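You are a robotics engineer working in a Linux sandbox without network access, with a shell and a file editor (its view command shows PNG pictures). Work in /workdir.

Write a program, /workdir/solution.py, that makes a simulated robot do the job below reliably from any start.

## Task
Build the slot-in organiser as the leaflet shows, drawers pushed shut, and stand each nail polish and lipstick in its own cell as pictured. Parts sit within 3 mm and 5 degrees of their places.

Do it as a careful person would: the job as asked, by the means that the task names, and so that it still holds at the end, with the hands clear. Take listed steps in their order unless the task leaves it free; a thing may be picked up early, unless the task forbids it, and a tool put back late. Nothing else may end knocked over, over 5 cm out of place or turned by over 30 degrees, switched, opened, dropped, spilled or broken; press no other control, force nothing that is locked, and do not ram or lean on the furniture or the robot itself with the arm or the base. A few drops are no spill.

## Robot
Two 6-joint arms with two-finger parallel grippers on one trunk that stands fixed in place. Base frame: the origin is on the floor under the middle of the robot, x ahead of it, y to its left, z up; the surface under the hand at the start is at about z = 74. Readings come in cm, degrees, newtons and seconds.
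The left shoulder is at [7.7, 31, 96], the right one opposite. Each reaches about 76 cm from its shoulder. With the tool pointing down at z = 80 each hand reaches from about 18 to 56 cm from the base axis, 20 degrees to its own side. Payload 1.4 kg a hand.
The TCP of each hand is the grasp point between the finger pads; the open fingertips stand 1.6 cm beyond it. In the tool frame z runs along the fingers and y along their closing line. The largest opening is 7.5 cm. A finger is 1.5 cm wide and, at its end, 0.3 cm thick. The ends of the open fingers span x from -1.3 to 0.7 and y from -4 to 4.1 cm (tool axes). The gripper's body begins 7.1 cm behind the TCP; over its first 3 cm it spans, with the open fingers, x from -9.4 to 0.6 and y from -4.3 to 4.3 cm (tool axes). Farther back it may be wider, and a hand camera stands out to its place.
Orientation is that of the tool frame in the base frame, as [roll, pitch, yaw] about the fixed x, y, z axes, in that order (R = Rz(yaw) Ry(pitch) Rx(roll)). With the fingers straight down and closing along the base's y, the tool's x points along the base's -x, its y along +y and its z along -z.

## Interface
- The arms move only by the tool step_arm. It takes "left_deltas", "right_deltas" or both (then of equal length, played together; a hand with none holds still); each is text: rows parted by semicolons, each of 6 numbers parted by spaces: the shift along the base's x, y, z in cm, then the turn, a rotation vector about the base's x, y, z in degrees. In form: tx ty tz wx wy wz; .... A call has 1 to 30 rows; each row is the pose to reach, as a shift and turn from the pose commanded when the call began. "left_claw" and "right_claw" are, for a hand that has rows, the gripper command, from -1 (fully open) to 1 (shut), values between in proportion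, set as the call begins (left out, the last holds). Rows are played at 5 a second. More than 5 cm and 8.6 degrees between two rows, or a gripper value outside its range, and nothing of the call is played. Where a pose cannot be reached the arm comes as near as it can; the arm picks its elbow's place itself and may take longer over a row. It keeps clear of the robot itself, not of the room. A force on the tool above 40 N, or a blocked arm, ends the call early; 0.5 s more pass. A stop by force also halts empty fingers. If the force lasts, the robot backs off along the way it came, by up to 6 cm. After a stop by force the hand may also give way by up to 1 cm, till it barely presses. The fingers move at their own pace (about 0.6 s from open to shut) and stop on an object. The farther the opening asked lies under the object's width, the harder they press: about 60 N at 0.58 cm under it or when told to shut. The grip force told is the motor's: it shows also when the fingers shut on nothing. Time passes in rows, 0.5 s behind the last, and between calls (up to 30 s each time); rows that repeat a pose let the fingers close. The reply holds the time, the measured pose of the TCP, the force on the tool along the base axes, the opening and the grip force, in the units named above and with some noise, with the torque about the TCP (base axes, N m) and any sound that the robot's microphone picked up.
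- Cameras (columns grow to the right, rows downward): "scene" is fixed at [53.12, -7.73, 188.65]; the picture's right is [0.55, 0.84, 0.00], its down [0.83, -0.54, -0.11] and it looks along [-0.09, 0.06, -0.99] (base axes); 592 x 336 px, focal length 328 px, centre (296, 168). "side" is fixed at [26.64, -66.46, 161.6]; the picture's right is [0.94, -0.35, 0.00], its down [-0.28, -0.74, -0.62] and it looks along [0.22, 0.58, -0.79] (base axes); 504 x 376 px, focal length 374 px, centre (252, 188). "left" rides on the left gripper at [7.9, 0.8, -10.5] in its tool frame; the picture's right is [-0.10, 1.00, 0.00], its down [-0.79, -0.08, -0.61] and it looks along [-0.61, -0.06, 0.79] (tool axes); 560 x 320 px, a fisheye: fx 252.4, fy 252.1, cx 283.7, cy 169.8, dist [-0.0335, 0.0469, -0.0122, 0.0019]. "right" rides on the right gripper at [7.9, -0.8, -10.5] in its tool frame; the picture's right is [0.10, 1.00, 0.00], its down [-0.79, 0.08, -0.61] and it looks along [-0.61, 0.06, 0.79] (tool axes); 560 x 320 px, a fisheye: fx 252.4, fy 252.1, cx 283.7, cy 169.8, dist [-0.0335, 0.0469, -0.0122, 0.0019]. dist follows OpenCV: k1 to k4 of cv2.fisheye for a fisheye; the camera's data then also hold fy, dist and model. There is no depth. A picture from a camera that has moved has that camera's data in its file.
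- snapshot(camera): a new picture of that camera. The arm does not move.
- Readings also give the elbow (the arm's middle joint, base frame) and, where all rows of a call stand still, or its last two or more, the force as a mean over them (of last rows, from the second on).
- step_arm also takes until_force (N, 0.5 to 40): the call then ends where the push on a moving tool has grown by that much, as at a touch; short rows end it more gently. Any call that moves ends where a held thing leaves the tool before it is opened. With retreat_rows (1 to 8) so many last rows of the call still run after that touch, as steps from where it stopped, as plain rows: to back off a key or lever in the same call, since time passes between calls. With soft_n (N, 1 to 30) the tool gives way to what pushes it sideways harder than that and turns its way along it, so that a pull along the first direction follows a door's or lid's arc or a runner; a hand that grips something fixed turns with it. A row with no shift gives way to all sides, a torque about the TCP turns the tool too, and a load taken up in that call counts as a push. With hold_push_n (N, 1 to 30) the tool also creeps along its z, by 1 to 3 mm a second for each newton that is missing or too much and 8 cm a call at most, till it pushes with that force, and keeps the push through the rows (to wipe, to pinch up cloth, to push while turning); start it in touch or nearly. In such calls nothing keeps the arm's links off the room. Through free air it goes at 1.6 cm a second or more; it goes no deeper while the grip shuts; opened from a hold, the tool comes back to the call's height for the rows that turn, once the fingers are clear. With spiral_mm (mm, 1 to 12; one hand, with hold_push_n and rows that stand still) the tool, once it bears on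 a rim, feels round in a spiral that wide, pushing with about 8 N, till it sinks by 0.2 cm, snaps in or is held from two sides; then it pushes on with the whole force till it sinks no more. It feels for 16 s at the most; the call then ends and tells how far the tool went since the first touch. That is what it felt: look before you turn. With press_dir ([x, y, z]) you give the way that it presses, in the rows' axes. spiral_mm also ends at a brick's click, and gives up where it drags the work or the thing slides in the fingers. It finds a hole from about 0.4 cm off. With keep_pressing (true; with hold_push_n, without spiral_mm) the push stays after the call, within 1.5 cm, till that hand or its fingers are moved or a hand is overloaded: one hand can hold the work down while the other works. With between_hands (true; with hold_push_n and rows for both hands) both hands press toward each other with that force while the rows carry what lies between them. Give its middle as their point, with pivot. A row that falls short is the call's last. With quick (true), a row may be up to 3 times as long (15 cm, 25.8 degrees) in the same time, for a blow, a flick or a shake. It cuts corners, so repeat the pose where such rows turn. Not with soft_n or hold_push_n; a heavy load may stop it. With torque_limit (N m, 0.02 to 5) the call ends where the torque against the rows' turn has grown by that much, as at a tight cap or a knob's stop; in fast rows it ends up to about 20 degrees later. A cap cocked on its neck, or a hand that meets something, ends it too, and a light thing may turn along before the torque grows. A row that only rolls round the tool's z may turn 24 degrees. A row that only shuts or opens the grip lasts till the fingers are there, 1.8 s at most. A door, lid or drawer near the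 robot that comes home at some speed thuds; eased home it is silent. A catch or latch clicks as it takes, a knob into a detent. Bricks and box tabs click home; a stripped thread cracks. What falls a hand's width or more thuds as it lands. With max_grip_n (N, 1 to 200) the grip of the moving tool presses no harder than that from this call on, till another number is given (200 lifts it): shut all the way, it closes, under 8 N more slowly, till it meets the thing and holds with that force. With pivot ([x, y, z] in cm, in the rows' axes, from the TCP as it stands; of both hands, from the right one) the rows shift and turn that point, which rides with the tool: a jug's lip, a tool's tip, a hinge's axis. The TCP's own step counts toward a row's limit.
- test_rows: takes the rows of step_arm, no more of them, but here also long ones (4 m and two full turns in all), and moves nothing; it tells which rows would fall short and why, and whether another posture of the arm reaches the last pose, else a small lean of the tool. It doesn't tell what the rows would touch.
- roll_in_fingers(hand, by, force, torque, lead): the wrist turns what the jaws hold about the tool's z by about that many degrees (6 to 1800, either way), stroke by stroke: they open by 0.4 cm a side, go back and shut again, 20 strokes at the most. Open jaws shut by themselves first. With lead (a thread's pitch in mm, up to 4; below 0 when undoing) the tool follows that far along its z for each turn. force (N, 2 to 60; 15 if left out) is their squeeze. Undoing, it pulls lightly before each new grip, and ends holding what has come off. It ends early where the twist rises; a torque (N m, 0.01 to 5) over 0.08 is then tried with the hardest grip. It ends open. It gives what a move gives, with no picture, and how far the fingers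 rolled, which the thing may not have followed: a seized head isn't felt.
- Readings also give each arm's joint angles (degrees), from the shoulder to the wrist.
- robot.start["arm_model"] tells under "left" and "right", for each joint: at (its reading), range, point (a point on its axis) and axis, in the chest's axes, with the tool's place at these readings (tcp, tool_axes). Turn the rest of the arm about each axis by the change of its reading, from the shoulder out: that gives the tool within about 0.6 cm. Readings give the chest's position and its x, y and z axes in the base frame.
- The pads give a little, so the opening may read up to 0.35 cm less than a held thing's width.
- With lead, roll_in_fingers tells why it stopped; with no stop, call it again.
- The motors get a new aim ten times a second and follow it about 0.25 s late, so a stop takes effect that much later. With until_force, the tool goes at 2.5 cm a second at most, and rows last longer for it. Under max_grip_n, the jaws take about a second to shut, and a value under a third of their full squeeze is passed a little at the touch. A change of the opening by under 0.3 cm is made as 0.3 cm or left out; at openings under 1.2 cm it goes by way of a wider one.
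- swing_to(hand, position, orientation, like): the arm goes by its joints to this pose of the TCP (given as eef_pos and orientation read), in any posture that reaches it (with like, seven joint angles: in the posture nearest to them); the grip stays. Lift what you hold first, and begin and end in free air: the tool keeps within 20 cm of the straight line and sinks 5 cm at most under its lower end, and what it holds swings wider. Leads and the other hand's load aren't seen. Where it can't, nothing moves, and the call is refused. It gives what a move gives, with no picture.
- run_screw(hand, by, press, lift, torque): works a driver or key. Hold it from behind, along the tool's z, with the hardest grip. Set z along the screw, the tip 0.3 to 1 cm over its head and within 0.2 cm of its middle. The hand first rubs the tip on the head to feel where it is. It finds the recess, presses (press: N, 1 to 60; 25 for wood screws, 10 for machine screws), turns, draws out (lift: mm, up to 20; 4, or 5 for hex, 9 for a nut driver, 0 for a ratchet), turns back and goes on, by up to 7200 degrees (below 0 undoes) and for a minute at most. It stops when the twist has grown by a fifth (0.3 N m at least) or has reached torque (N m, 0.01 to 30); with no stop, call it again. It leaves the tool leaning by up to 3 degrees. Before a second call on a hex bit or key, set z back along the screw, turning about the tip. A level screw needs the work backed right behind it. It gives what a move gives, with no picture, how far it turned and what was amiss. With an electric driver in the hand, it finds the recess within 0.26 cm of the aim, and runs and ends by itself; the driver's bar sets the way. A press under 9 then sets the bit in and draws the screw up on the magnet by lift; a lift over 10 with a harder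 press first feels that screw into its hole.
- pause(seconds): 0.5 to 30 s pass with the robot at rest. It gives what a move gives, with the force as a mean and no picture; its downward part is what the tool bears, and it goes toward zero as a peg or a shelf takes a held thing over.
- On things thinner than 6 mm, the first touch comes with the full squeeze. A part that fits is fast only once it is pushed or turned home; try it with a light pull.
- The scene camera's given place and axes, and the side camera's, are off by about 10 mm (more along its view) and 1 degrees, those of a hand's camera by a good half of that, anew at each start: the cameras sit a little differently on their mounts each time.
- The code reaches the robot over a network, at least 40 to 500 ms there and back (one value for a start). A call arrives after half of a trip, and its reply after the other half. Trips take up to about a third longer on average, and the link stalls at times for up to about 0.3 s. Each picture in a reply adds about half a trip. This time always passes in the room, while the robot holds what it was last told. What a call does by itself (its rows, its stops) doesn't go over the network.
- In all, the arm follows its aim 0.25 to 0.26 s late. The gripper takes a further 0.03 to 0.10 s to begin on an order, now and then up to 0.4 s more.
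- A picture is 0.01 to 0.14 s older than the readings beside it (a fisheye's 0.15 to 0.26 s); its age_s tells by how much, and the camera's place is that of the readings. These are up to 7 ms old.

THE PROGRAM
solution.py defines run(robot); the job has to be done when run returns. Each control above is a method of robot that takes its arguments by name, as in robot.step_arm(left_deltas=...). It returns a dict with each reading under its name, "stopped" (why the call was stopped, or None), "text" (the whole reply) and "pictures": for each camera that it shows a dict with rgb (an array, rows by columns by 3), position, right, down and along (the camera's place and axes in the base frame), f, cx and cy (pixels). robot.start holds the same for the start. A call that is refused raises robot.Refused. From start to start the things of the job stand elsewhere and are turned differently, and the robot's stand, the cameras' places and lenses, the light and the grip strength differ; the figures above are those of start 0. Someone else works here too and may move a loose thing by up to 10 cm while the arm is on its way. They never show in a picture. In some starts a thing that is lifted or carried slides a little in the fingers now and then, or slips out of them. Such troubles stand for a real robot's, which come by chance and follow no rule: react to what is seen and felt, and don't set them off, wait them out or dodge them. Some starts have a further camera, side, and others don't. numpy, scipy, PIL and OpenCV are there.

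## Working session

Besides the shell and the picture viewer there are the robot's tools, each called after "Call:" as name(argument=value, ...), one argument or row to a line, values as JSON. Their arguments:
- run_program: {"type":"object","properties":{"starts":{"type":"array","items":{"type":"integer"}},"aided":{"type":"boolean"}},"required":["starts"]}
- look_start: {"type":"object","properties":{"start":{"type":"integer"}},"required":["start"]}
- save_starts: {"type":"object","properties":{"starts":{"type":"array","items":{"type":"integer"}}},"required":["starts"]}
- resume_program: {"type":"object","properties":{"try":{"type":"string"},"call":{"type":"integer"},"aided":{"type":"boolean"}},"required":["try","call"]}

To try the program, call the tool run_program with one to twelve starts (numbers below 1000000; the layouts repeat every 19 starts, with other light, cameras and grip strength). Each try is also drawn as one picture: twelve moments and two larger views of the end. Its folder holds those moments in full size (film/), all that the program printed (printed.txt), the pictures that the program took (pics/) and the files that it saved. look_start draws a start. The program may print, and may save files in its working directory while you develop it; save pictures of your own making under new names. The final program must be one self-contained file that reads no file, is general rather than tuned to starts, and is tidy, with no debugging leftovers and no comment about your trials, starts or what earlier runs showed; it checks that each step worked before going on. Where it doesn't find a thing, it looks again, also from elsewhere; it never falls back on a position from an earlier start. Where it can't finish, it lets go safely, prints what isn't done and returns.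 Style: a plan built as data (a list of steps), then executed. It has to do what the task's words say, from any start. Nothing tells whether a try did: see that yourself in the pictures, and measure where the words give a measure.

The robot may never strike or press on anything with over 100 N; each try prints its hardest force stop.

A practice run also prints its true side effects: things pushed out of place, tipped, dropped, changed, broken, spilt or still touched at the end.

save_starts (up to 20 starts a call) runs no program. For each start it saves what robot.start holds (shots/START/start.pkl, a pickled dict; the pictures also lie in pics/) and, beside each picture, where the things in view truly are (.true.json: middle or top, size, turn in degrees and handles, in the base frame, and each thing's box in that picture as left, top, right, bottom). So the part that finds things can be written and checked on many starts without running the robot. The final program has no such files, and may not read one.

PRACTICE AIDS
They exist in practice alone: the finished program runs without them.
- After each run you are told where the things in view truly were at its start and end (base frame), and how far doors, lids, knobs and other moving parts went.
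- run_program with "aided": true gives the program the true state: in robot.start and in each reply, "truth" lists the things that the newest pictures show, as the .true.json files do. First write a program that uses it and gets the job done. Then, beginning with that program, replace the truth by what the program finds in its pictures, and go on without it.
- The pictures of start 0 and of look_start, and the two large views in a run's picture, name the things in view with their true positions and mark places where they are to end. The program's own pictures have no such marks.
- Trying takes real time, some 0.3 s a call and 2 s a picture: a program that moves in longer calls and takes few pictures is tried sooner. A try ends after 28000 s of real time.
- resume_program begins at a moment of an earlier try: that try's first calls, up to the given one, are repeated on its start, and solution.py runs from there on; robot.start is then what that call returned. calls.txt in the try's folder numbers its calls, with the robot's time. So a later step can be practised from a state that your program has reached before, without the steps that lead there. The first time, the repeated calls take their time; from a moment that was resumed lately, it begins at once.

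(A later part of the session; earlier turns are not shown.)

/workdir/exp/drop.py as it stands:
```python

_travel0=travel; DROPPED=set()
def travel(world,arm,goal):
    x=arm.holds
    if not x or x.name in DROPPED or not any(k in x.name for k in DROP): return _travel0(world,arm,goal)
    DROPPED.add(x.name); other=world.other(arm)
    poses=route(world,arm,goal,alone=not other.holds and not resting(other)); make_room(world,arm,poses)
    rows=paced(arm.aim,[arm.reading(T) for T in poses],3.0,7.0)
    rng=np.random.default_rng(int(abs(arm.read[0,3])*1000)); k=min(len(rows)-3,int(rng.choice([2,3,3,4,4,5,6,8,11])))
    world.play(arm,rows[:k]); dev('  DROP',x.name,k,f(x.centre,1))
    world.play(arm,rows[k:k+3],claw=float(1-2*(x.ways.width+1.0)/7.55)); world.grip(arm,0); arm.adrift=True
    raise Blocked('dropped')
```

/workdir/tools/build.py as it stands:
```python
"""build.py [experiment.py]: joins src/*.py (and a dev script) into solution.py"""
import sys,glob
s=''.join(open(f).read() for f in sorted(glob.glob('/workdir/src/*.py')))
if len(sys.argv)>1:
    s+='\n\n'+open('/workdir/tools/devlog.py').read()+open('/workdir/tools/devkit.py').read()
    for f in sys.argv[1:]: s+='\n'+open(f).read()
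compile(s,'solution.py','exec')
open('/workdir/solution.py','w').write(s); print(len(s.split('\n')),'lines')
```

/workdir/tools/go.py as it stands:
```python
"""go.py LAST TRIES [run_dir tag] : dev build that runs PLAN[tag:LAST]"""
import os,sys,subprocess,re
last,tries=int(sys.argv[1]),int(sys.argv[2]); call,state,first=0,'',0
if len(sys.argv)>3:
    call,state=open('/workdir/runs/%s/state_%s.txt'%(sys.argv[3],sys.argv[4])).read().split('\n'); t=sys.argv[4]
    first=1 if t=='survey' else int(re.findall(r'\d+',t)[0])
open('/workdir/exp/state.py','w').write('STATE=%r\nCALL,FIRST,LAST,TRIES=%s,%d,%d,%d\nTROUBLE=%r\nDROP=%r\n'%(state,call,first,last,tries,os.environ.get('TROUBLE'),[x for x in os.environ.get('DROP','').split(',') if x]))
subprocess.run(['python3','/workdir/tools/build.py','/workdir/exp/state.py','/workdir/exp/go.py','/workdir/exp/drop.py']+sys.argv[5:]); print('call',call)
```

```bash
cd /workdir && cp -r src /tmp/src_c19 && cat src/85_steps.py
```

```text
# ----------------------------------------------------------------------------------------------
# The steps of the job
# ----------------------------------------------------------------------------------------------

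# Room for the organiser, and in front of it for the drawers to go in.
WORK_ROOM = np.array([(x, y, 2, 3.0) for x in np.linspace(-10, 10, 7) for y in np.linspace(-15, 5, 7)])
RUN_IN = np.array([(x, y, 3, 1.5) for x in np.linspace(-7, 7, 8) for y in np.linspace(-14.3, -7, 5)])
KNOB = shift(0, -5.2, 2.0)

# How far the lower corners of a part may be seen from their places, along x and y and upward, and a bottle from its own.
LEEWAY = {**{shape: (0.35, 0.4, 0.3) for shape in (BACK, SIDE, DECK, LONG, SHORT)}, DRAWER: (0.6, 1, 0.6)}
OFF_CENTRE = 0.23


def carrying(world, racks, sites, course_of, margin):
    """The cost of carrying the remaining parts to their places, for each place of the rack and of the organiser."""
    costs = np.zeros((len(racks), len(sites)))
    for name in ["deck", *RAILS, *DRAWERS]:
        thing, by_arm = world[name], []
        if thing.rides_on(world["base"]):
            continue
        starts = racks @ thing.at if thing.on is world["rack"] else thing.T[None]
        for arm in world.arms:
            take = taking(arm, thing.ways, starts, margin).min((1, 3)) + thing.ways.costs
            give = giving(arm, thing.ways, sites @ place_on_base(name), course_of(thing.shape), margin).min(1)
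            by_arm.append(((np.minimum(take, 10) if name in DRAWERS or thing.upset else take)[:, None] + give).min(-1))
        costs += np.minimum(*by_arm) / 2
    return costs


def free_sites(world, racks):
    """Places for the organiser beside the trays, with their costs; a base that carries parts stays where it is."""
    base = world["base"]
    if any(thing.on is base for thing in world.known()):
        return base.T[None], np.zeros(1)
    sites = np.array([base.T] + [flat(x, y, TABLE, yaw) for x in np.arange(33, 52, 1.5) for y in range(-28, 13, 2)
                                 for yaw in range(-135, -44, 15)])
    rim = np.array([(x, y, 0.5, 0.1) for x in np.linspace(-10.7, 10.7, 7) for y in np.linspace(-5.8, 5.8, 4)])
    points = np.array([moved(T, rim) for T in sites])
    blocks = [(T, RACK.hull) for T in racks[[1, -1]]] + [(other.T, other.shape.hull) for other in world.trays() + world.fixtures]
    gap = np.min([gaps_to_boxes(points.reshape(-1, 4), T, hull[None]).reshape(len(sites), -1).min(1) for T, hull in blocks], 0)
    free = (gap > 1.5) & (world.on_table(points).min(1) > 1.5) & (sites[:, 0, 1] > 0.6)
    return sites[free], 4 / gap[free] + [0.7 * len(in_the_way(world, moved(T, WORK_ROOM))) for T in sites[free]]


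def choose_site(world):
    """Decides where the organiser is to stand and how far the rack is to be drawn near, so that every part can be
    carried straight to its place."""
    rack = world["rack"]
    racks = np.array([rack.T] + [world.rack_home @ shift(y=-pull) for pull in np.arange(0, 18, 1.5)])
    racks = racks[world.on_table(racks[:, :3, 3]) > 6]
    pulls = np.array([apart(rack.T, T)[0] for T in racks])
    sites, costs = free_sites(world, racks)
    costs = costs + np.where(pulls > 0.1, 2 + 0.2 * pulls, 0)[:, None]
    for margin in (AMPLE, (AMPLE + SPARE) / 2, SPARE):
        best = np.argsort((costs + carrying(world, racks, sites, stations, margin)).min(0))[:40]
        total = costs[:, best] + carrying(world, racks, sites[best], courses, margin)
        if np.isfinite(total).any():
            near, site = np.unravel_index(np.argmin(total), total.shape)
            world.site, world.rack_near = sites[best[site]], racks[near]
            swept = [moved(T, rack.balls) for T in racks[:max(near, 1) + 1]]
            world.kept_free = np.vstack([moved(world.site, WORK_ROOM)] + swept)
            return
    raise Failed("there is no place for the organiser that the hands can reach")


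def slide(world, thing, goal, pull, within, vias=(None,)):
    """Drags a thing over the table till it is within so many cm and degrees of a goal."""
    fixed = [thing] + world.small() + [other for other in world.known() if other.on is thing]
    fixed += world.fixtures * (thing.shape is RACK)
    for _ in range(5):
        if (np.array(apart(thing.T, goal)) < within).all():
            return
        paths = [glide_path(thing.T, goal, via, long_way) for via in vias for long_way in (False, True)[:len(vias)]]
        rooms = [world.room(shift(z=0.2) @ path, thing.balls + (0, 0, 0.5, 0), fixed) for path in paths]
        rough = [(drags(world, thing, path, False)[0] + 0.1 * len(path) + 0.7 * len(in_the_way(
            world, np.vstack([moved(T, thing.balls) for T in path]))), k)
                 for k, (path, room) in enumerate(zip(paths, rooms)) if room.min() > min(0.6, room[0] - 0.2, room[-1] - 0.2)]
        plans = (drags(world, thing, paths[k], True) for _, k in sorted(rough)[:6])
        plan = next((plan for cost, plan in plans if np.isfinite(cost)), None)
        if not plan:
            raise Failed(f"the {thing.name} cannot be dragged to its place")
        drag(world, thing, *plan[0], pull)
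    raise Failed(f"the {thing.name} does not follow the hand")


def set_base(world, base):
    """Drags the base to the site, and clears the room round it."""
    x, y = world.site[:2, 3]
    vias = [None, base.T[:2, 3]] + [(x + dx, y + dy) for dx in (0, 3, 7) for dy in (-5, 0, 5)]
    slide(world, base, world.site, 2.0, (1.3, 5), vias)
    world.site = base.T
    clear(world, moved(base.T, WORK_ROOM))


def draw_near(world, rack):
    slide(world, rack, world.rack_near, 5.5, (1.3, 6))


def make_way(world, rack):
    """Pushes the rack back as far as it takes to get its dividers out of the drawers' way."""
    balls, parts = moved(world["base"].T, RUN_IN), [thing for thing in world.known() if thing.on is rack]
    places = [blend(rack.T, world.rack_home, share) for share in np.linspace(0, 1, 11)]
    gaps = [min(gaps_to_boxes(balls, T @ part.at, part.shape.hull[None]).min() for part in parts) for T in places]
    if gaps[0] < 1.5:
        slide(world, rack, places[np.argmax(np.minimum(gaps, 3.5))], 5.5, (1.3, 6))


def put_back(world, rack):
    far = apart(rack.T, world.rack_home)[0]
    if far > 3:
        slide(world, rack, blend(world.rack_home, rack.T, 1.5 / far), 5.5, (1.5, 10))


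def take(world, thing):
    """Takes a thing, if it can in a grasp that also serves at its place, or else moves what hinders that."""
    carry = functools.partial(choose, world, thing, seat_of(world, thing), courses(thing.shape))
    hold = carry() or thing not in world.small() and carry(margin=BARELY)
    if hold:
        return pick(world, thing, hold)
    if awkward(world, thing):
        return take_up(world, thing)
    hold = carry(but=world.small())
    if hold:
        there = moved(seat_of(world, thing) @ hold.give @ hold.ways.held[hold.index], hand_balls(hold.ways.opening))
        clear(world, np.vstack([hand_at(thing.T, hold), there]), but=[thing])
    elif thing in world.small():
        park(world, thing)
    else:
        choose_site(world)
        set_base(world, world["base"])
        draw_near(world, world["rack"])


def stroke_choices(world, thing):
    """The lists of strokes, with the turn of a held part, that the arm can play; those with the most room first."""
    ways, seat, choices = thing.ways, seat_of(world, thing), []
    for strokes, turned in itertools.product(variants(thing.shape), ways.turns if ways is GRASPS[thing.shape] else ()):
        poses = np.array([seat @ stroke.at @ turned @ inv(thing.at) for stroke in strokes])
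        cost = crowding(world, 3 * strain(thing.on, poses, margin=BARELY), poses, ways.width + 1.2, [thing]).max()
        lever = np.linalg.norm(apply(turned, thing.pivot[:3, 3])[:2] - np.array(strokes[2].spot)[:2])
        choices.append((cost + 0.05 * lever, strokes, turned))
    choices = sorted((choice for choice in choices if np.isfinite(choice[0])), key=lambda choice: choice[0])
    return [choice[1:] for choice in choices if np.allclose(choice[2], choices[0][2])]


def fetch(world, thing):
    """Gets a thing into a grasp that serves at its place. Gives the strokes and the turn to try there."""
    for _ in range(9):
        choices = thing.held and stroke_choices(world, thing)
        if choices:
            thing.attempts += 1
            return choices[(thing.attempts - 1) % len(choices)]
        if not thing.held:
            take(world, thing)
        elif thing.name in RAILS or thing.ways is not GRASPS[thing.shape]:
            hand_over(world, thing)
        else:
            park(world, thing)
    raise Failed(f"the {thing.name} cannot be carried to its place")


def work_in(world, arm, seat, turned, stroke):
    """Plays one stroke."""
    thing, shake, push = arm.holds, np.array(stroke.shake, float), np.array(stroke.push, float)
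    to_tool = turned @ inv(thing.at)
    start = inv(seat) @ arm.true(arm.aim) @ inv(to_tool)
    rows = np.arange(1, stroke.rows + 1)
    lead = stroke.rows if not shake.any() else max(4, stroke.rows // 2)
    swings = shake * np.sin(2 * math.pi * rows[:, None] / (11, 9, 5, 5, 6, 12)) * ramp(stroke.rows - rows, 0, 2)[:, None]
    poses = [blend(start, stroke.at, min(1, row / lead)) @ about(stroke.spot, swing[3:]) @ pose(swing[:3])
             for row, swing in zip(rows, swings)]
    nudges = min(0.8, 0.5 * np.linalg.norm(push)) * unit(np.diff(swings[:, :3], axis=0, prepend=0).round(3))
    world.play(arm, [arm.reading(seat @ T @ to_tool) for T in poses], seat[:3, :3] @ push,
               apply(inv(to_tool), stroke.spot), rest=1, nudges=nudges @ seat[:3, :3].T)
    spot = apply(inv(seat) @ thing.T @ inv(turned), stroke.spot)
    lag, leeway = apply(stroke.at, stroke.spot) - spot, 1.0 + np.linalg.norm(arm.sent[:3, 3] - arm.aim[:3, 3] - arm.trim)
    if spot[2] > stroke.under or np.linalg.norm(lag) > leeway or (lag * np.sign(push)).max() > 0.9:
        raise Failed(f"the {thing.name} did not slip in")


def broadside(world, thing):
    """The direction from which a flat part shows best in its place."""
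    return seat_of(world, thing)[:3, 1] if thing.name in RAILS else None


def watch(world, arm, thing, spare):
    """Brings the other hand's camera to bear on the held part and its place, if there is room for it."""
    other, across = world.other(arm), broadside(world, thing)
    points = np.vstack([top_points(thing), apply(seat_of(world, thing), corners(thing.shape.hull)[1::2] + 0.1 * UP)])
    try:
        return [arm, look_from(world, [other], points, far=24, height=40, across=across, spare=spare)]
    except NoWay:
        return [arm]


def misfit(thing, T):
    """How far a part is from a pose, in units of its leeway. A bottle gets more of it with each attempt."""
    if isinstance(thing.shape, Round):
        x, y, z = offset(T, thing.T)[:3]
        return max(math.hypot(x, y) / (OFF_CENTRE + 0.07 * max(0, thing.attempts - 2)), z / 0.6)
    feet = corners(thing.shape.hull)[::2]
    miss = apply(inv(T) @ thing.T, feet) - feet
    return (np.c_[np.abs(miss[:, :2]), miss[:, 2]] / LEEWAY[thing.shape]).max()


def confirm(world, eyes, thing):
    """Makes sure that a part which was let go sits in its place; looks again from elsewhere before it tells
    otherwise."""
    base, parent, at, trouble = world["base"], thing.on, thing.unchecked, Lost(thing)
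    for height in [None] * bool(eyes) + [55, 35]:
        if height:
            eyes = [look_from(world, world.arms, top_points(thing), height=height, across=broadside(world, thing))]
        base.spread = np.maximum(base.spread, STANDING)
        thing.spread = STANDING if isinstance(thing.shape, Round) else LET_GO
        if world.look(eyes, company(world, thing, parent)).adopt().sure(thing, 10):
            trouble = Failed(f"the {thing.name} does not sit in its place") if misfit(thing, parent.T @ at) > 1 else None
            if not trouble:
                break
    thing.unchecked = None
    if trouble:
        raise trouble
    thing.put(parent, thing.at if isinstance(thing.shape, Round) else at, SEATED)


def line_up(world, eyes, thing, at):
    """Brings a held part to a pose over its place, by sight."""
    for _ in range(3):
        world.glide(thing.on, [seat_of(world, thing) @ at @ inv(thing.at)], 0.6, 2)
        behold(world, eyes, thing, world[PLACES[thing.name][0]])
        miss = offset(seat_of(world, thing) @ at, thing.T)
        if np.linalg.norm(miss[:3] * (1, 1, 0.6)) < 0.25 and np.linalg.norm(miss[3:]) < 1.5:
            break


def centre_bottle(world, eyes, thing, turned, strokes):
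    """Looks at a held bottle that stands on the floor of its cell, and sets it down anew till it is in the middle."""
    arm, bias = thing.on, np.zeros(3)
    for count in range(5):
        for stroke in strokes if count else ():
            work_in(world, arm, seat_of(world, thing) @ pose(bias), turned, stroke)
        world.relax(arm)
        felt = offset(seat_of(world, thing), thing.T)[:3]
        thing.at, thing.spread = inv(arm.T) @ shift(z=-felt[2]) @ thing.T, ON_FLOOR
        if not world.look(eyes, company(world, thing, world["deck"])).adopt().sure(world["deck"]):
            raise Lost(world["deck"])
        if np.linalg.norm(offset(seat_of(world, thing), thing.T)[:2]) < 0.11 + 0.025 * count:
            return
        bias -= 0.7 * felt * (1, 1, 0)


def resting_at(thing, parent, at):
    """The pose on another part at which a part will rest that is let go near a pose on it."""
    now = inv(parent.T) @ thing.T
    return levelled(now, at, np.zeros(3)) if isinstance(thing.shape, Round) else now


def fit_in(world, thing):
    """Fetches a part, works it into its place and lets go of it there."""
    parent, base = world[PLACES[thing.name][0]], world["base"]
    if thing.unchecked is not None:
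        return confirm(world, [], thing)
    if thing.at is None:
        locate(world, thing)
    strokes, turned = fetch(world, thing)
    arm = thing.on
    first, last = (seat_of(world, thing) @ strokes[k].at @ turned @ inv(thing.at) for k in (0, -1))
    make_room(world, arm, [first, last])
    approach(world, arm, shift(z=0.4 + way_out(thing)[2]) @ first)
    eyes, at = watch(world, arm, thing, [first, last, drawn_back(last)]), PLACES[thing.name][1] @ strokes[-1].at @ turned
    base.spread = np.maximum(base.spread, STANDING)
    behold(world, eyes, thing, parent)
    line_up(world, eyes, thing, strokes[0].at @ turned)
    try:
        for stroke in strokes[1:]:
            work_in(world, arm, seat_of(world, thing), turned, stroke)
        base.spread = np.maximum(base.spread, STANDING)
        if isinstance(thing.shape, Round):
            centre_bottle(world, eyes, thing, turned, strokes[1:])
        elif not world.look(eyes, company(world, thing, parent)).adopt().sure(parent):
            raise Lost(parent)
        if misfit(thing, parent.T @ at) > 1:
            raise Failed(f"the {thing.name} did not go home")
    except Failed:
        if not slipped(arm):
            thing.spread = IN_HAND
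            world.relax(arm)
            withdraw(world, arm)
        raise
    left_at = resting_at(thing, parent, at)
    if arm.push.any():
        world.relax(arm, kept=0.25)
    thing.unchecked = at
    let_go(world, arm, parent, left_at, LET_GO)
    confirm(world, eyes, thing)


def stand_back(world):
    for arm in world.arms:
        rest(world, arm)


def push_shut(world, drawer):
    """Pushes a drawer home by its knob, with the tips of the shut fingers."""
    base, ways = world["base"], []
    for arm, yaw, lean, slant in itertools.product(world.arms, (0, 180), range(-30, 31, 10), (22, 28, 34)):
        tips = grasp(KNOB, yaw, lean, -slant if yaw else slant)
        poses = np.array([drawer.T @ shift(y=-1.5) @ tips, seat_of(world, drawer) @ tips])
        cost = crowding(world, strain(arm, poses, 3), poses, 0.0, [drawer]).max()
        ways.append((cost + (lean / 18) ** 2 + 0.03 * apart(arm.T, poses[0])[0] + 0.01 * apart(arm.T, poses[0])[1], arm, tips))
    cost, arm, tips = min(ways, key=lambda way: way[0])
    if not np.isfinite(cost):
        raise Failed(f"the knob of the {drawer.name} is out of reach")
    make_room(world, arm, [drawer.T @ shift(y=-2.5) @ tips, seat_of(world, drawer) @ tips])
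    approach(world, arm, drawer.T @ shift(0, -2.5, 4) @ tips)
    base.spread, drawer.spread = np.maximum(base.spread, STANDING), RUNNING
    behold(world, [arm], base)
    world.grip(arm, 0)
    for push in (0.5, 1.2, 2.0):
        world.glide(arm, [drawer.T @ shift(y=-1.2) @ tips])
        world.look([arm], company(world, base, drawer)).adopt()
        seat = seat_of(world, drawer)
        world.move(arm, [seat @ shift(y=0.15) @ tips], 0.3, rest=4, push=push * seat[:3, 1], spot=TIP * UP)
        drawer.at, base.spread = PLACES[drawer.name][1], np.maximum(base.spread, STANDING)
        try:
            behold(world, [arm], base)
        finally:
            gap = max(0.0, -offset(seat_of(world, drawer), arm.T @ inv(tips))[1])
            world.move(arm, [seat @ shift(0, -2.5 - gap, 1) @ tips], 0.6)
        drawer.put(base, PLACES[drawer.name][1] @ shift(y=-gap), SEATED)
        if gap < 0.15:
            return rest(world, arm)
    raise Failed(f"the {drawer.name} does not shut")
```

```bash
cd /workdir && cat src/82_handling.py
```

```text
# ----------------------------------------------------------------------------------------------
# Taking, dragging and setting down
# ----------------------------------------------------------------------------------------------

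LIFTED = [[shift(z=2), np.eye(4)]]


class Lost(Failed):
    """A thing is not where it was taken to be."""

    def __init__(self, thing):
        super().__init__(f"the {thing.name} is not where it was")
        self.thing = thing


def company(world, *things):
    """These things, what carries them, and their neighbours."""
    group = list(things) + world.near(things[-1].centre, 7)
    for thing in group:
        if isinstance(thing.on, Thing):
            group.append(thing.on)
    return list(dict.fromkeys(group))


def behold(world, arms, *things):
    """Looks at things and their neighbours; the things have to show."""
    sight = world.look(arms, company(world, *things)).adopt()
    for thing in reversed(things):
        if not sight.sure(thing, pieces=8):
            raise Lost(thing)
    return sight


def hover(world, arm, thing, at, then):
    """Brings a hand to a pose given in a thing's axes, by sight, as long as it can go on from there to another."""
    for _ in range(3):
        if arm.slack(thing.T @ np.array([at, then])).min() < 0:
            raise NoWay(f"the {thing.name} is just out of reach")
        world.glide(arm, [thing.T @ at])
        behold(world, [arm], thing)
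        if apart(arm.T, thing.T @ at)[0] < 0.6:
            break


def reach_for(world, arm, thing, ways, grip, up=UP, press=0.0, shut=0.0):
    """Brings the open fingers round a thing from one of its sides, to a grip, both given in its axes; presses them down
    with so many newtons and shuts them. Gives the hand's pose before they shut."""
    top = (corners(thing.shape.hull) @ up).max()
    if thing.shape is RACK:
        top = TRAY_FLOOR + (3 if world["middle divider"].on is thing else RAIL)
    closing = unit(grip[:3, 1] - up * (grip[:3, 1] @ up))
    back = unit(closing * (grip[:3, 2] @ closing) - grip[:3, 2])
    depth = (top - apply(grip, TIP * UP) @ up + 0.5) / (back @ up) + 0.3
    make_room(world, arm, [thing.T @ grip])
    approach(world, arm, shift(z=1.5) @ thing.T @ pose((depth + 2.5) * back) @ grip)
    thing.unsettle(STANDING)
    behold(world, [arm], thing)
    world.grip(arm, ways.opening)
    for aside in (0, 0.2, -0.2):
        hover(world, arm, thing, pose(depth * back + aside * closing) @ grip, grip)
        poses = [thing.T @ pose(far * back + aside * closing) @ grip for far in (depth - 0.6, 0)]
        above = thing.T[:3, :3] @ up
        world.move(arm, poses, 0.6, push=-press * above, spot=TIP * UP)
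        before = arm.T
        if (arm.read - arm.aim)[:3, 3] @ above < 0.45:
            world.grip(arm, shut)
            if -min(0.45, ways.width * 0.6) < arm.opening - ways.width < 0.35 + 0.8 * abs(grip[:3, 1] @ up):
                return before
            world.grip(arm, ways.opening)
        world.move(arm, [pose(thing.T[:3, :3] @ back * depth) @ arm.T])
        thing.unsettle(STANDING)
        thing.spread = np.maximum(thing.spread, LEANING * (thing.on is world["rack"]))
    thing.missed.append(grip)
    raise Failed(f"the fingers did not shut on the {thing.name}")


def seize(world, thing, hold):
    """Shuts a hand on a thing, which it then holds."""
    arm, ways = hold.arm, hold.ways
    grip, at = hold.take @ ways.taken[hold.index, hold.slant], ways.spots[hold.index]
    press = 1.5 * (thing.upset and ways is not GRASPS[thing.shape])
    before = reach_for(world, arm, thing, ways, grip, (hold.take @ at)[:3, 2], press)
    miss = offset(thing.T @ grip, before) * (1, 0, 1, 0, 1, 0)
    thing.put(arm, inv(ways.held[hold.index] @ step(miss)), IN_HAND, at, ways)
    arm.holds = thing


def righted(world, arm):
    """A hand's pose at which the part that it holds leans no more than its rails allow, as far as there is room."""
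    thing = arm.holds
    upright, most = flat(*thing.T[:3, 3], yaw_of(thing.T)), 1 - 4 / max(4, tilt_of(thing.T))
    poses = np.array([blend(thing.T, upright, share) for share in np.linspace(0, most, 7)]) @ inv(thing.at)
    room = world.room(poses, hand_balls(thing.ways.width))
    free = (arm.slack(shift(z=1.8) @ poses) > 0) & (room > min(0.8, room[0] - 0.1))
    return poses[np.cumprod(free[1:]).sum()]


def pick(world, thing, hold):
    """Takes a thing and draws it clear of what it stood on or in. One that sticks is left there."""
    arm, seated, stood = hold.arm, thing.rides_on(world["base"]), (thing.on, thing.at, thing.spread)
    seize(world, thing, hold)
    start = righted(world, arm) if stood[0] is world["rack"] else arm.T
    if seated:
        withdraw(world, arm)
    else:
        world.move(arm, [start, pose(0.9 * ((start @ thing.at @ thing.pivot)[:3, 2] + UP)) @ start], 0.5, 2.5)
    if (arm.aim - arm.read)[2, 3] > 0.7:
        world.move(arm, [start], 0.5)
        let_go(world, arm, *stood)
        thing.missed.append(hold.take @ hold.ways.taken[hold.index, hold.slant])
        raise Failed(f"the {thing.name} sticks")


def slipped(arm):
    """Whether what a hand is taken to hold has left its fingers."""
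    return arm.holds is not None and arm.opening < arm.holds.ways.width * 0.4


def seat_of(world, thing):
    parent, at = PLACES[thing.name]
    return world[parent].T @ at


def way_out(thing):
    return np.array([0, -1.0, 0]) if thing.shape is DRAWER else UP


def withdraw(world, arm):
    """Draws a held part straight out of its place, to where its strokes begin."""
    thing, seat = arm.holds, seat_of(world, arm.holds)
    back = np.abs(way_out(thing)) * (variants(thing.shape)[0][0].at - inv(seat) @ thing.T)[:3, 3]
    world.move(arm, [pose(seat[:3, :3] @ back) @ arm.T], 0.5)


def let_go(world, arm, on, at, spread):
    """Opens the fingers round what they hold, which now rests at a pose on something, and draws them back."""
    thing, ways, arm.holds = arm.holds, arm.holds.ways, None
    thing.put(on, at, spread)
    world.grip(arm, ways.width + 1.2)
    world.move(arm, [drawn_back(arm.T)], 0.8)


def drawn_back(T):
    return shift(z=0.7) @ T @ shift(z=-3.3)


def parking_spots(world, thing):
    """Free places for a part on the table or on the tray, the best first, with their costs. The spot at which it is held
    faces up."""
    stance = resting_on(thing, pose(R=thing.pivot[:3, :3].T))
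    outline = apply(stance, corners(thing.shape.hull))[:, :2]
    margin = 0.9 if tilt_of(stance) < 1 else 3.0
    low, high = outline.min(0) - margin, outline.max(0) + margin
    radius = min(2.5, (high - low).min() / 2)
    marks = [np.linspace(a + radius, b - radius, math.ceil((b - a - 2 * radius) / 4 - 1e-6) + 1) for a, b in zip(low, high)]
    feet = np.array([(x, y, 1, radius) for x, y in itertools.product(*marks)])
    yaws = [0] if isinstance(thing.shape, Round) and tilt_of(stance) < 1 else range(0, 360, 30)
    spots = np.array([flat(x, y, z, yaw) for x in range(26, 66, 2) for y in range(-70, 70, 2)
                      for z in [world.floor((x, y, TABLE))] for yaw in yaws])
    balls, tray = np.vstack([moved(T, feet) for T in spots]), world["tray"]
    gaps = [gaps_to_boxes(balls, other.T, other.shape.hull[None]) for other in world.known() + world.fixtures
            if other not in (thing, tray) and not other.held]
    kept = world.kept_free[world.kept_free[:, 2] - world.kept_free[:, 3] < TABLE + 9.5]
    gaps += [cKDTree(kept[kept[:, 3].round() == size, :2]).query(balls[:, :2])[0] - radius - max(1, size - 1)
             for size in np.unique(kept[:, 3].round())] + [world.on_table(balls) - 3.5]
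    inside = (tray.shape.hull[1, :2] - np.abs(apply(inv(tray.T), balls[:, :3])[:, :2])).min(1)
    gaps += [4 * (np.where(balls[:, 2] > TABLE + 1.25, inside, -inside) - radius)]
    gap = np.min(gaps, 0).reshape(len(spots), -1).min(1)
    spots, gap = spots[gap > 1], gap[gap > 1]
    costs = 6 / gap + 0.04 * np.linalg.norm(spots[:, :3, 3] - thing.centre, axis=1)
    best = np.argsort(costs)[:1500]
    return spots[best] @ stance, costs[best]


def onward(world, thing, spots):
    """The costs of carrying a part on from each of some places to where it belongs."""
    ways, goal = GRASPS[thing.shape], world.site @ place_on_base(thing.name)
    costs = [giving(arm, ways, spots, LIFTED).min(1) + giving(arm, ways, goal, stations(thing.shape)).min(0) + ways.costs
             for arm in world.arms]
    return np.minimum(np.min(costs, (0, 2)), 12 + 0.2 * np.linalg.norm(spots[:, :3, 3] - goal[:3, 3], axis=1))


def park(world, thing):
    """Sets a part down at a free place from which it can be taken to where it belongs."""
    if awkward(world, thing):
        take_up(world, thing)
    ways, (spots, costs) = thing.ways, parking_spots(world, thing)
    costs += onward(world, thing, spots)
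    if thing.held:
        poses = spots[:, None] @ ways.turns @ inv(thing.at)
        now = crowding(world, strain(thing.on, poses, 2), shift(z=0.35) @ poses, ways.width + 1.2, [thing])
        spots, costs = spots @ ways.turns[now.argmin(1)], costs + now.min(1)
    else:
        costs += np.min([giving(arm, ways, spots, LIFTED).min(1) + taking(arm, ways, thing.T).min((0, 2)) + ways.costs
                         for arm in world.arms], (0, 2))
    for T in spots[np.argsort(costs)[:min(8, np.isfinite(costs).sum())]]:
        hold = None if thing.held else choose(world, thing, T, LIFTED)
        if hold:
            pick(world, thing, hold)
        if thing.held:
            return set_down(world, thing.on, T @ hold.give if hold else T)
    raise Failed(f"no free place for the {thing.name}")


def set_down(world, arm, T):
    thing = arm.holds
    approach(world, arm, shift(z=2) @ T @ inv(thing.at))
    world.look([arm], company(world, thing)).adopt()
    world.move(arm, [shift(z=0.4) @ T @ inv(thing.at)], 0.6)
    world.move(arm, [T @ inv(thing.at)], 0.15, push=-1.5 * UP)
    world.relax(arm)
    thing.upset = tilt_of(T) > 1
    let_go(world, arm, None, levelled(thing.T, T, thing.middle), ROUGH / 2)
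    behold(world, [arm], thing)


def in_the_way(world, balls, margin=1.0):
    return [thing for thing in world.small() if gaps_to_boxes(balls, thing.T, thing.shape.hull[None]).min() < margin]


def clear(world, balls, but=()):
    """Parks the bottles and drawers that stand among some balls."""
    kept, world.kept_free = world.kept_free, np.vstack([world.kept_free, balls])
    try:
        for thing in in_the_way(world, balls):
            if thing not in but:
                park(world, thing)
    finally:
        world.kept_free = kept


def glide_path(start, goal, via=None, long_way=False):
    """Poses on the table from one to another: straight, or by a point at which all the turning is done."""
    angle = wrap(yaw_of(goal) - yaw_of(start))
    angle -= long_way * math.copysign(360, angle)
    marks = [np.r_[start[:2, 3], 0], np.r_[goal[:2, 3], angle]]
    if via is not None:
        marks[1:1] = [np.r_[via, 0], np.r_[via, angle]]
    rows = [marks[0]]
    for a, b in zip(marks, marks[1:]):
        rows += list(np.linspace(a, b, math.ceil(np.linalg.norm((b - a) / (2.5, 2.5, 12))) + 1)[1:])
    return np.array([flat(x, y, TABLE, yaw_of(start) + yaw) for x, y, yaw in rows])


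def drags(world, thing, path, crowded):
    """The cheapest series of grips that drag a thing along a path: their cost, and for each the arm, the grip and
    the poses."""
    ways, but = GRASPS[thing.shape], [thing, world["middle divider"]] + world.small()
    grips = ways.taken.reshape(-1, 4, 4)
    fixed = (ways.costs[:, None] + ways.slant_costs).ravel() + shyness(thing, grips)
    poses = path[:, None] @ grips
    costs = np.array([strain(arm, poses, 1.5) + fixed for arm in world.arms])
    if crowded:
        costs[costs > np.sort(costs, axis=2)[:, :, 150:151]] = np.inf
        costs = np.array([crowding(world, each, shift(z=0.9) @ poses, ways.opening, but) for each in costs])
    plans = {len(path) - 1: (0.0, [])}
    for first in reversed(range(len(path) - 1)):
        worst, plans[first] = np.maximum.accumulate(costs[:, first:], axis=1), (np.inf, [])
        for last in range(first + 1, len(path)):
            side, k = np.unravel_index(np.argmin(worst[:, last - first]), worst[:, 0].shape)
            cost = 3 + worst[side, last - first, k] + plans[last][0]
            if cost < plans[first][0]:
                plans[first] = (cost, [(world.arms[side], grips[k], path[first:last + 1])] + plans[last][1])
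    return plans[0]


def drag(world, thing, arm, grip, path, pull):
    """Pinches a lip or a rail of a thing and slides it along a path, pulling with so many newtons."""
    riders = [other for other in world.small() if world.floor(other.centre) > TABLE and thing.shape is RACK
              and (np.abs(apply(inv(thing.T), other.centre)[:2]) < thing.shape.hull[1, :2]).all()]
    swept = [moved(T, thing.balls) for T in path[1:]]
    hand = np.vstack([moved(T @ grip @ shift(z=-back), hand_balls(OPEN / 2)) for T in path for back in (0, 3)])
    first = len(hand) // len(path)
    clear(world, np.vstack(swept + [hand]), but=set(riders) - set(in_the_way(world, hand[:first], 0.5)))
    riders = [other for other in riders if other.T[2, 3] > TABLE + 0.25]
    press, shut = (3.5, GRASPS[RACK].width - 0.22) if thing.shape is RACK else (1.0, 0.0)
    reach_for(world, arm, thing, thing.ways, grip, UP, press, shut)
    before, held = thing.T, inv(arm.T) @ thing.T
    way = pull * unit(path[-1][:3, 3] - path[0][:3, 3])
    try:
        world.move(arm, [T @ inv(held) for T in path[1:]], 0.9, 3.5, push=way - press * UP, spot=TIP * UP)
    finally:
        now = arm.T @ held
        thing.put(None, flat(*now[:2, 3], TABLE, yaw_of(now)), ROUGH / 2)
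        for other in riders:
            other.put(None, thing.T @ inv(before) @ other.T, ROUGH / 2)
        world.relax(arm)
        world.grip(arm, thing.ways.opening)
        world.move(arm, [arm.within_reach(shift(z=1.5) @ arm.T @ shift(z=-4))])
    behold(world, [arm], thing)
```

```bash
cd /workdir && ls runs/048_start89 | head -40; grep -n -i "dragged\|make_way\|make way" runs/048_start89/printed.txt | head; cat tools/st.py; cat src/88_recover.py
```

```text
L0258.jpg
L0258w.jpg
L0259.jpg
L0261.jpg
L0264.jpg
L0269.jpg
L0275.jpg
L0277.jpg
L0280.jpg
L0284.jpg
L0291.jpg
L0293.jpg
L0296.jpg
L0305.jpg
L0308.jpg
L0318.jpg
L0323.jpg
L0326.jpg
L0329.jpg
L0331.jpg
L0335.jpg
L0338.jpg
L0345.jpg
L0348.jpg
L0348w.jpg
L0358.jpg
L0358w.jpg
L0363.jpg
L0366.jpg
L0369.jpg
L0371.jpg
L0375.jpg
L0378.jpg
L0385.jpg
L0388.jpg
L0391.jpg
L0399.jpg
L0402.jpg
L0409.jpg
L0414.jpg
1:F 8 c257 the rack cannot be dragged to its place
"""helpers to load a dumped state"""
import sys,os,glob
sys.path.insert(0,'/workdir/tools'); os.makedirs('/tmp/st',exist_ok=True); os.chdir('/tmp/st')
for _f in sorted(glob.glob('/workdir/src/*.py'))+['/workdir/tools/devlog.py','/workdir/tools/devkit.py']: exec(compile(open(_f).read(),_f,'exec'))
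class Rb: n=0; last={}
def state(run,tag): return undump(Rb(),open('/workdir/runs/'+run+'/state_%s.txt'%tag).read().split('\n')[1])
from rl import load,picfiles,getpic
def pics(run,*ns):
    D='/workdir/runs/'+run; L=load(D); F=picfiles(D,L); out={}
    for n in ns: out[L[n][1]['camera']]=Picture(getpic(D,L,n,F))
    return out
def relook(w,run,ns,things):
    P=pics(run,*ns); d={}
    for cam,p in P.items():
        a=getattr(w,cam); p.balance(np.median(w.tints[cam],0)); a.read=p.T@inv(a.given_mount); d[a]=p
    return Sight(w,d,things)
def show(s): print(' '.join('%s%s'%(a.name[0],f(offset(a.T,s.nodes[a].T))) for a in s.views),'|',' '.join('%s %.2f/%d'%(short(x.name),*s.alone[x]) for x in s.things if s.alone[x][1]>3))


# ----------------------------------------------------------------------------------------------
# Getting over troubles
# ----------------------------------------------------------------------------------------------


def let_fall(world, arm):
    """Notes where a part that has slipped out of a hand may have landed. Tells whether that is its place."""
    thing, arm.holds = arm.holds, None
    parent, at = PLACES[thing.name]
    turned = min(thing.ways.turns, key=lambda T: apart(seat_of(world, thing) @ T, thing.T)[1])
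    miss = offset(seat_of(world, thing) @ turned, thing.T)
    if np.linalg.norm(miss[:2]) < 1 and miss[2] < 4.5 and np.linalg.norm(miss[3:]) < 10:
        thing.unchecked = at @ turned
        thing.put(world[parent], thing.unchecked, LET_GO)
        return True
    thing.upset = True
    thing.put(None, flat(*thing.centre[:2], world.floor(thing.centre), yaw_of(thing.T)), FALLEN)
    return False


def seek(world, thing, loose):
    """Finds a thing anew that is not where it was taken to be; one that may be loose, when lost again, in any pose."""
    thing.losses += 1
    if loose and thing.losses > 1 and not thing.held and thing.at is not None:
        thing.upset, thing.unchecked = True, None
        thing.put(None, thing.T, FALLEN)
    if thing.on is world["rack"]:
        thing.put(thing.on, shift(*RAILS[thing.name][1:], TRAY_FLOOR), LEANING)
    while isinstance(thing.on, Thing):
        thing = thing.on
    if thing.held:
        thing.spread = 1.5 * IN_HAND
    else:
        thing.upset |= isinstance(thing.shape, Round)
        locate(world, thing)


def regroup(world, step, trouble, count):
    """Frees the hands after a step has failed so many times, and brings what is known of the room up to date."""
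    for arm in filter(slipped, world.arms):
        thing = arm.holds
        if not let_fall(world, arm):
            world.lost.append(thing)
    if isinstance(trouble, Lost) and trouble.thing not in world.lost:
        world.lost.append(trouble.thing)
    for arm in sorted(world.arms, key=lambda each: -world.gaps(each.laden(each.T)).min()):
        crowded = between_arms(world, arm, [arm.T])[0] < ARMS_APART
        if arm.adrift:
            if not arm.holds:
                world.grip(arm, min(OPEN, arm.opening + 1.2))
            if not crowded:
                world.back_off(arm)
        if not isinstance(trouble, Lost) and not resting(arm):
            world.look([arm], [arm.holds] * bool(arm.holds) + world.near(arm.T[:3, 3])).adopt()
        if not arm.holds and (crowded or count > 2):
            rest(world, arm)
    for arm in world.arms:
        if arm.adrift:
            world.back_off(arm)
        if arm.holds and arm.holds.name not in step.things:
            park(world, arm.holds)
    while world.lost:
        thing = world.lost[-1]
        try:
            seek(world, thing, step.action is fit_in and thing.name in step.things)
        except Missing:
            if thing.name in step.things or not isinstance(thing.shape, Round):
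                raise
            thing.at = None
        world.lost.pop()


def give_up(world):
    """Sets down what the hands hold, puts the rack back and takes the hands clear, as far as each can be done."""
    chores = [(park, arm.holds) for arm in world.arms if arm.holds]
    chores += [(put_back, world["rack"])] * (world.site is not None) + [(rest, arm) for arm in world.arms]
    for chore, subject in chores:
        try:
            chore(world, subject)
        except Exception as trouble:
            print(f"Also not done: {trouble}.")
```

```bash
cd /workdir && cat src/72_motion.py; cat tools/mock.py
```

```text
# ----------------------------------------------------------------------------------------------
# Ways through the room, and places to look from
# ----------------------------------------------------------------------------------------------

LIFTS = sorted(itertools.product((0, 4, 8, 13, 19), repeat=2), key=sum)
ARMS_APART, CLEARANCE = 7.5, 3.0
ASTRAY = np.array([(2.3 * math.cos(angle), 2.3 * math.sin(angle), 0, 0) for angle in np.arange(8) * math.pi / 4])
AIMS = np.array([turn(z=bearing) @ turn(y=tilt) @ turn(z=roll) @ DOWN for bearing in range(0, 360, 20)
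                 for tilt in (10, 25, 40, 55, 70, 82) for roll in range(0, 360, 30)])


class NoWay(Failed):
    """A move that was not begun, for want of a clear way."""


def by_joints(arm, waypoints):
    """True poses, a few degrees of the joints apart, through some waypoints."""
    joints = [np.clip(arm.solve(arm.reading(T))[0], *LIMITS.T) for T in waypoints]
    poses = []
    for a, b in zip(joints, joints[1:]):
        count = math.ceil(np.abs((b - a) / (3, 3, 3, 5, 5, 8)).max() - 1e-3)
        poses += [arm.true(arm.links(q)[0]) for q in np.linspace(a, b, count + 1)[1:]]
    return poses or [waypoints[-1]]


def between_arms(world, arm, poses):
    """The gap to the other arm at each pose."""
    other = world.other(arm)
    balls = other.laden(other.T)
    return np.array([gaps_to_balls(arm.laden(T), balls).min() for T in poses])


def detours(arm, start, goal):
    """Waypoints to try between two poses: lifts first, then the tucked posture, then ways round at random."""
    def beside(T, way):
        return arm.within_reach(pose(way) @ T) if np.any(way) else T

    for up, down in LIFTS:
        yield [beside(start, up * UP), beside(goal, down * UP)]
    tucked = np.r_[arm.solve(arm.aim)[0][0] / 2 + arm.solve(goal)[0][0] / 2, REST[1:]]
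    for lift in (0, 5, 12):
        yield [beside(start, lift * UP), arm.true(arm.links(tucked)[0]), beside(goal, lift * UP)]
    for first, second in np.random.default_rng(0).normal(5 * UP, 7, (50, 2, 3)):
        yield [beside(start, first), beside(goal, second * (0.5, 0.5, 1))]


def route(world, arm, goal, alone):
    """The lowest way to a pose that keeps well clear of everything, or else the clearest; None if all touch."""
    def gaps(poses):
        gap = world.gaps(np.vstack([arm.laden(T) for T in poses])).reshape(len(poses), -1).min(1)
        return gap if alone else np.minimum(gap, between_arms(world, arm, poses) - ARMS_APART + CLEARANCE)

    start, best = arm.true(arm.aim), (-np.inf, None)
    ends = gaps([start, goal])
    for count, way in enumerate(detours(arm, start, goal)):
        if best[0] > 0 or best[1] and count > len(LIFTS) + 2:
            break
        poses = by_joints(arm, [start, *way, goal])
        gone = cdist([T[:3, 3] for T in poses], [start[:3, 3], goal[:3, 3]])
        gap, wanted = gaps(poses), np.minimum(CLEARANCE, (ends + 0.3 * gone).min(1)) - 0.25
        if (gap > np.minimum(0.4, wanted)).all() and (gap - wanted).min() > best[0]:
            best = ((gap - wanted).min(), poses)
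    return best[1]


def travel(world, arm, goal):
    """Takes a hand to a pose by a clear way; an empty other hand makes room."""
    other = world.other(arm)
    poses = route(world, arm, goal, alone=not other.holds and not resting(other))
    if not poses:
        raise NoWay(f"no clear way for the {arm.name} hand")
    make_room(world, arm, poses)
    arm.trim *= 0.5
    world.glide(arm, poses, 3.0, 7.0, learning=0)


def approach(world, arm, T):
    """Takes a hand towards a pose. After a long way without a look it stops as far above it as it takes to be off
    sideways without touching anything."""
    def safe(stage):
        return world.gaps_to_things((arm.laden(stage) + ASTRAY[:, None]).reshape(-1, 4)).min() > 0.3

    stages = [arm.within_reach(shift(z=lift) @ T) for lift in (0, 2, 4, 6, 8, 10)]
    far = apart(arm.true(arm.seen_at), T)
    stages = filter(safe, stages) if far[0] > 10 or far[1] > 25 else iter(stages)
    travel(world, arm, next(stages, arm.within_reach(T)))


def resting(arm):
    return np.abs(arm.joints - REST).max() < 5


def rest(world, arm):
    if not resting(arm):
        poses = route(world, arm, arm.true(arm.links(REST)[0]), alone=False)
        if not poses:
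            raise NoWay(f"no clear way back for the {arm.name} hand")
        world.move(arm, poses, 3.0, 7.0, rest=2)


def make_room(world, arm, poses):
    """Sends the other hand to its rest if it is close to where this one is going to work."""
    if not world.other(arm).holds and between_arms(world, arm, poses).min() < ARMS_APART + 1:
        rest(world, world.other(arm))


def vantages(world, arm, points, far=24.0, height=50.0, across=None, spare=()):
    """Poses, with their costs, from which a hand's camera sees points from about this far and this many degrees
    above, if it can along a level direction, and that leave room for the other hand at some spare poses."""
    target, other, hand = points.mean(0), world.other(arm), hand_balls(OPEN)
    poses = np.vstack([pose(target) @ AIMS @ shift(0.45 * d - 7.9, 0, 10.5 - 0.89 * d)
                       for d in far + np.array([-3, 2, 8, 15])])
    sight, joints = target - (poses @ arm.mount)[:, :3, 3], arm.solve(poses)[0]
    distance = np.linalg.norm(sight, axis=1)
    costs = strain(arm, poses) + np.abs(distance - far) / 6 + np.abs(joints[:, 5] - arm.joints[5]) / 200
    costs += ((np.arcsin(-sight[:, 2] / distance) / RAD - height) / 20) ** 2 + np.maximum(joints[:, 0] - 45, 0) / 10
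    if across is not None:
        costs += 2.5 * (1 - np.abs(unit(sight[:, :2]) @ unit(across[:2])))
    screens = [(thing.shape, thing.T) for thing in world.near(target, 10)]
    order, busy, found = np.argsort(costs)[:np.isfinite(costs).sum()], np.zeros((0, 4)), []
    if other.holds or len(spare):
        screens.append((Gripper(other.opening), other.T))
        busy = np.vstack([other.laden(T) for T in [other.T, *spare]])
        for ball in hand[hand[:, 3] > 2]:
            spots = np.c_[poses[order, :3, :3] @ ball[:3] + poses[order, :3, 3], np.full(len(order), ball[3])]
            order = order[gaps_to_balls(spots, busy) > ARMS_APART + 0.5]
    for k in order[:400][world.room(poses[order[:400]], hand) > 3]:
        if len(found) < 60 and not (len(busy) and gaps_to_balls(arm.balls(poses[k], OPEN), busy).min() < ARMS_APART + 0.5):
            eye = (poses[k] @ arm.mount)[:3, 3]
            hidden = np.any([shape.hides(apply(inv(T), eye), apply(inv(T), points)) for shape, T in screens], 0)
            found.append((costs[k] + 5 * np.mean(hidden), arm, poses[k]))
    return found


def look_from(world, arms, points, **wishes):
    """Takes the hand that does it best to a place from which it sees points."""
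    places, tried = [place for arm in arms for place in vantages(world, arm, points, **wishes)], []
    for _, arm, T in sorted(places, key=lambda place: place[0]):
        if len(tried) < 6 and all(apart(T, U)[0] > 6 for U in tried):
            tried.append(T)
            try:
                travel(world, arm, T)
            except (NoWay, Blocked):
                continue
            if not arm.holds:
                world.grip(arm, OPEN)
            return arm
    raise NoWay("there is no place to look from")
"""mock.py state_file... : plays the plan with ideal kinematics and no pictures"""
import sys,os,time,traceback,glob
sys.path.insert(0,'/workdir/tools')
os.makedirs('/tmp/mock%d'%os.getpid(),exist_ok=True)
files=[os.path.abspath(f) for f in sys.argv[1:] if not f.startswith('-')]; V='-v' in sys.argv
os.chdir('/tmp/mock%d'%os.getpid())
for _f in sorted(glob.glob('/workdir/src/*.py'))+['/workdir/tools/devlog.py','/workdir/tools/devkit.py']: exec(compile(open(_f).read(),_f,'exec'))
class Rb: n=0; t=0; pics=0
def play(self,arm,readings,push=(0,0,0),spot=(0,0,0),rest=0,claw=None,nudges=()):
    sl=min(arm.slack(arm.true(T)) for T in readings)
    if sl<-0.05: note('UNREACHABLE %.1f'%sl)
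    for T in [arm.aim]+list(readings): pass
    gap=between_arms(self,arm,[arm.true(T) for T in readings[::2]]).min()
    if gap<4: note('ARMS %.1f'%gap)
    g=min(self.gaps(arm.balls(arm.true(T),arm.opening),[x for x in self.known() if x.name==getattr(self,'target',None)]).min() for T in readings)
    if g<0.05 and not any(fr.name=='drag' for fr in traceback.extract_stack()):
        B=np.vstack([arm.balls(arm.true(T),arm.opening) for T in readings]); who=min([(gaps_to_boxes(B,x.T,x.shape.boxes).min(),x.name,B[np.argmin(gaps_to_boxes(B,x.T,x.shape.boxes)),3]) for x in self.known()+self.fixtures if x.name!=self.target and not x.held]+[(trunk_gaps(B,B[:,3]).min()+.5,'trunk',0)])
        note('HAND %.1f %s r%.1f'%(g,*who[1:]))
    arm.aim=arm.read=readings[-1]; arm.joints=arm.solve(arm.read)[0]
    self.robot.n+=1; self.robot.t+=0.2*(len(readings)+rest)+0.8
def grip(self,arm,opening):
    arm.opening=opening or (self.tw if self.target else 0)
    if not opening and NOW[0]=='push_shut': arm.opening=0.0
class Seen:
    def adopt(s): return s
    def sure(s,*a,**k): return True
def look(self,arms,things,**k):
    self.robot.pics+=len(arms); NOW[2]=max(NOW[2],len(arms)); return Seen()
World.play,World.grip,World.look=play,grip,look
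_reach=reach_for
def reach_for(world,arm,thing,ways,grip,*a,**k):
    world.target=thing.name; world.tw=ways.width; note('%s:%s'%(arm.name[0],short(thing.name))+'(%.0f)'%(180-tilt_of(thing.T@grip))*V,1); return _reach(world,arm,thing,ways,grip,*a,**k)
NOW=['',[],0]
def note(s,plain=0):
    if not plain: s='<%s@%s>'%(s,next(fr.name for fr in traceback.extract_stack()[::-1] if fr.name not in('note','play','move','glide','relax')))
    if s not in NOW[1] or plain: NOW[1].append(s)
for fn in files:
    w=undump(Rb(),open(fn).read().split('\n')[1]); out=[]; t0=time.process_time(); w.target=None; w.rack_home=w['rack'].T
    for k,s in list(enumerate(PLAN))[1:]:
        NOW[:]=s.action.__name__,[],0; t=time.process_time()
        try: s.action(w,*map(w.things.get,s.things))
        except Failed as e: out.append('FAILED %d %s %s %s'%(k,s.things,NOW[1],e)); open('/workdir/v/mock_fail.txt','w').write('0\n'+dump(w)); break
        if s.action is choose_site: NOW[1].append('site(%.0f,%.0f|%.0f) pull %.1f'%(*w.site[:2,3],yaw_of(w.site),apart(w.rack_near,w.rack_home)[0]))
        if s.action is fit_in and NOW[2]<2: NOW[1].append('alone')
        if V or any(x[0] in '<sa' for x in NOW[1]) or len(NOW[1])>1: out.append('%d:'%k+' '.join(NOW[1])+(' %.0fs'%(time.process_time()-t) if V else ''))
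    print(fn.split('/')[-2],'calls',w.robot.n,'pics',w.robot.pics,'t %.0f cpu %.0f'%(w.robot.t,time.process_time()-t0),' | '.join(out),flush=True)
```

```bash
cd /workdir && ls runs/048_start89/state* runs/047_start89/state* | head -30; head -12 runs/048_start89/printed.txt | cut -c1-260; cat exp/go.py
```

```text
runs/047_start89/state_16.txt
runs/048_start89/state_10.txt
runs/048_start89/state_11.txt
runs/048_start89/state_12.txt
runs/048_start89/state_13.txt
runs/048_start89/state_14.txt
runs/048_start89/state_15.txt
runs/048_start89/state_16.txt
runs/048_start89/state_17.txt
runs/048_start89/state_18.txt
runs/048_start89/state_9.txt
runs/048_start89/state_f8_0.txt
F 8 c257 the rack cannot be dragged to its place
done to 18

_regroup0=regroup
def regroup(w,step,trouble,count=1):
    import traceback
    if not isinstance(trouble,Failed): print('BUG',''.join(traceback.format_exception(type(trouble),trouble,trouble.__traceback__))[-500:])
    str(trouble)=='dropped' or print('F',NOW[0],'c%d'%w.robot.n,str(trouble)[:60]); dev('FAILED',trouble); mark(w,'f%d_%d'%(NOW[0],NOW[2])); NOW[2]+=1
    dev('##',NOW[0],NOW[1].action.__name__,*NOW[1].things,NOW[2])
    return _regroup0(w,step,trouble,count)
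NOW=[0,None,0]
def run(robot):
    global ATTEMPTS
    robot=Logged(robot); ATTEMPTS=TRIES; e=None
    if STATE: robot.n=CALL; w=undump(robot,STATE)
    else: w=World(robot)
    if TROUBLE: e=Lost(w[TROUBLE]) if TROUBLE in w.things else Failed(TROUBLE)
    for k,s in list(enumerate(PLAN))[FIRST:LAST]:
        NOW[:]=k,s,0; dev('##',k,s.action.__name__,*s.things,0)
        e=carry_out(w,s,e)
        if e:
            print('GAVE UP',k,e); dev('FAILED',e); mark(w,'end')
            if s.vital: return
        else: mark(w,str(k+1))
    print('done to',LAST)
```

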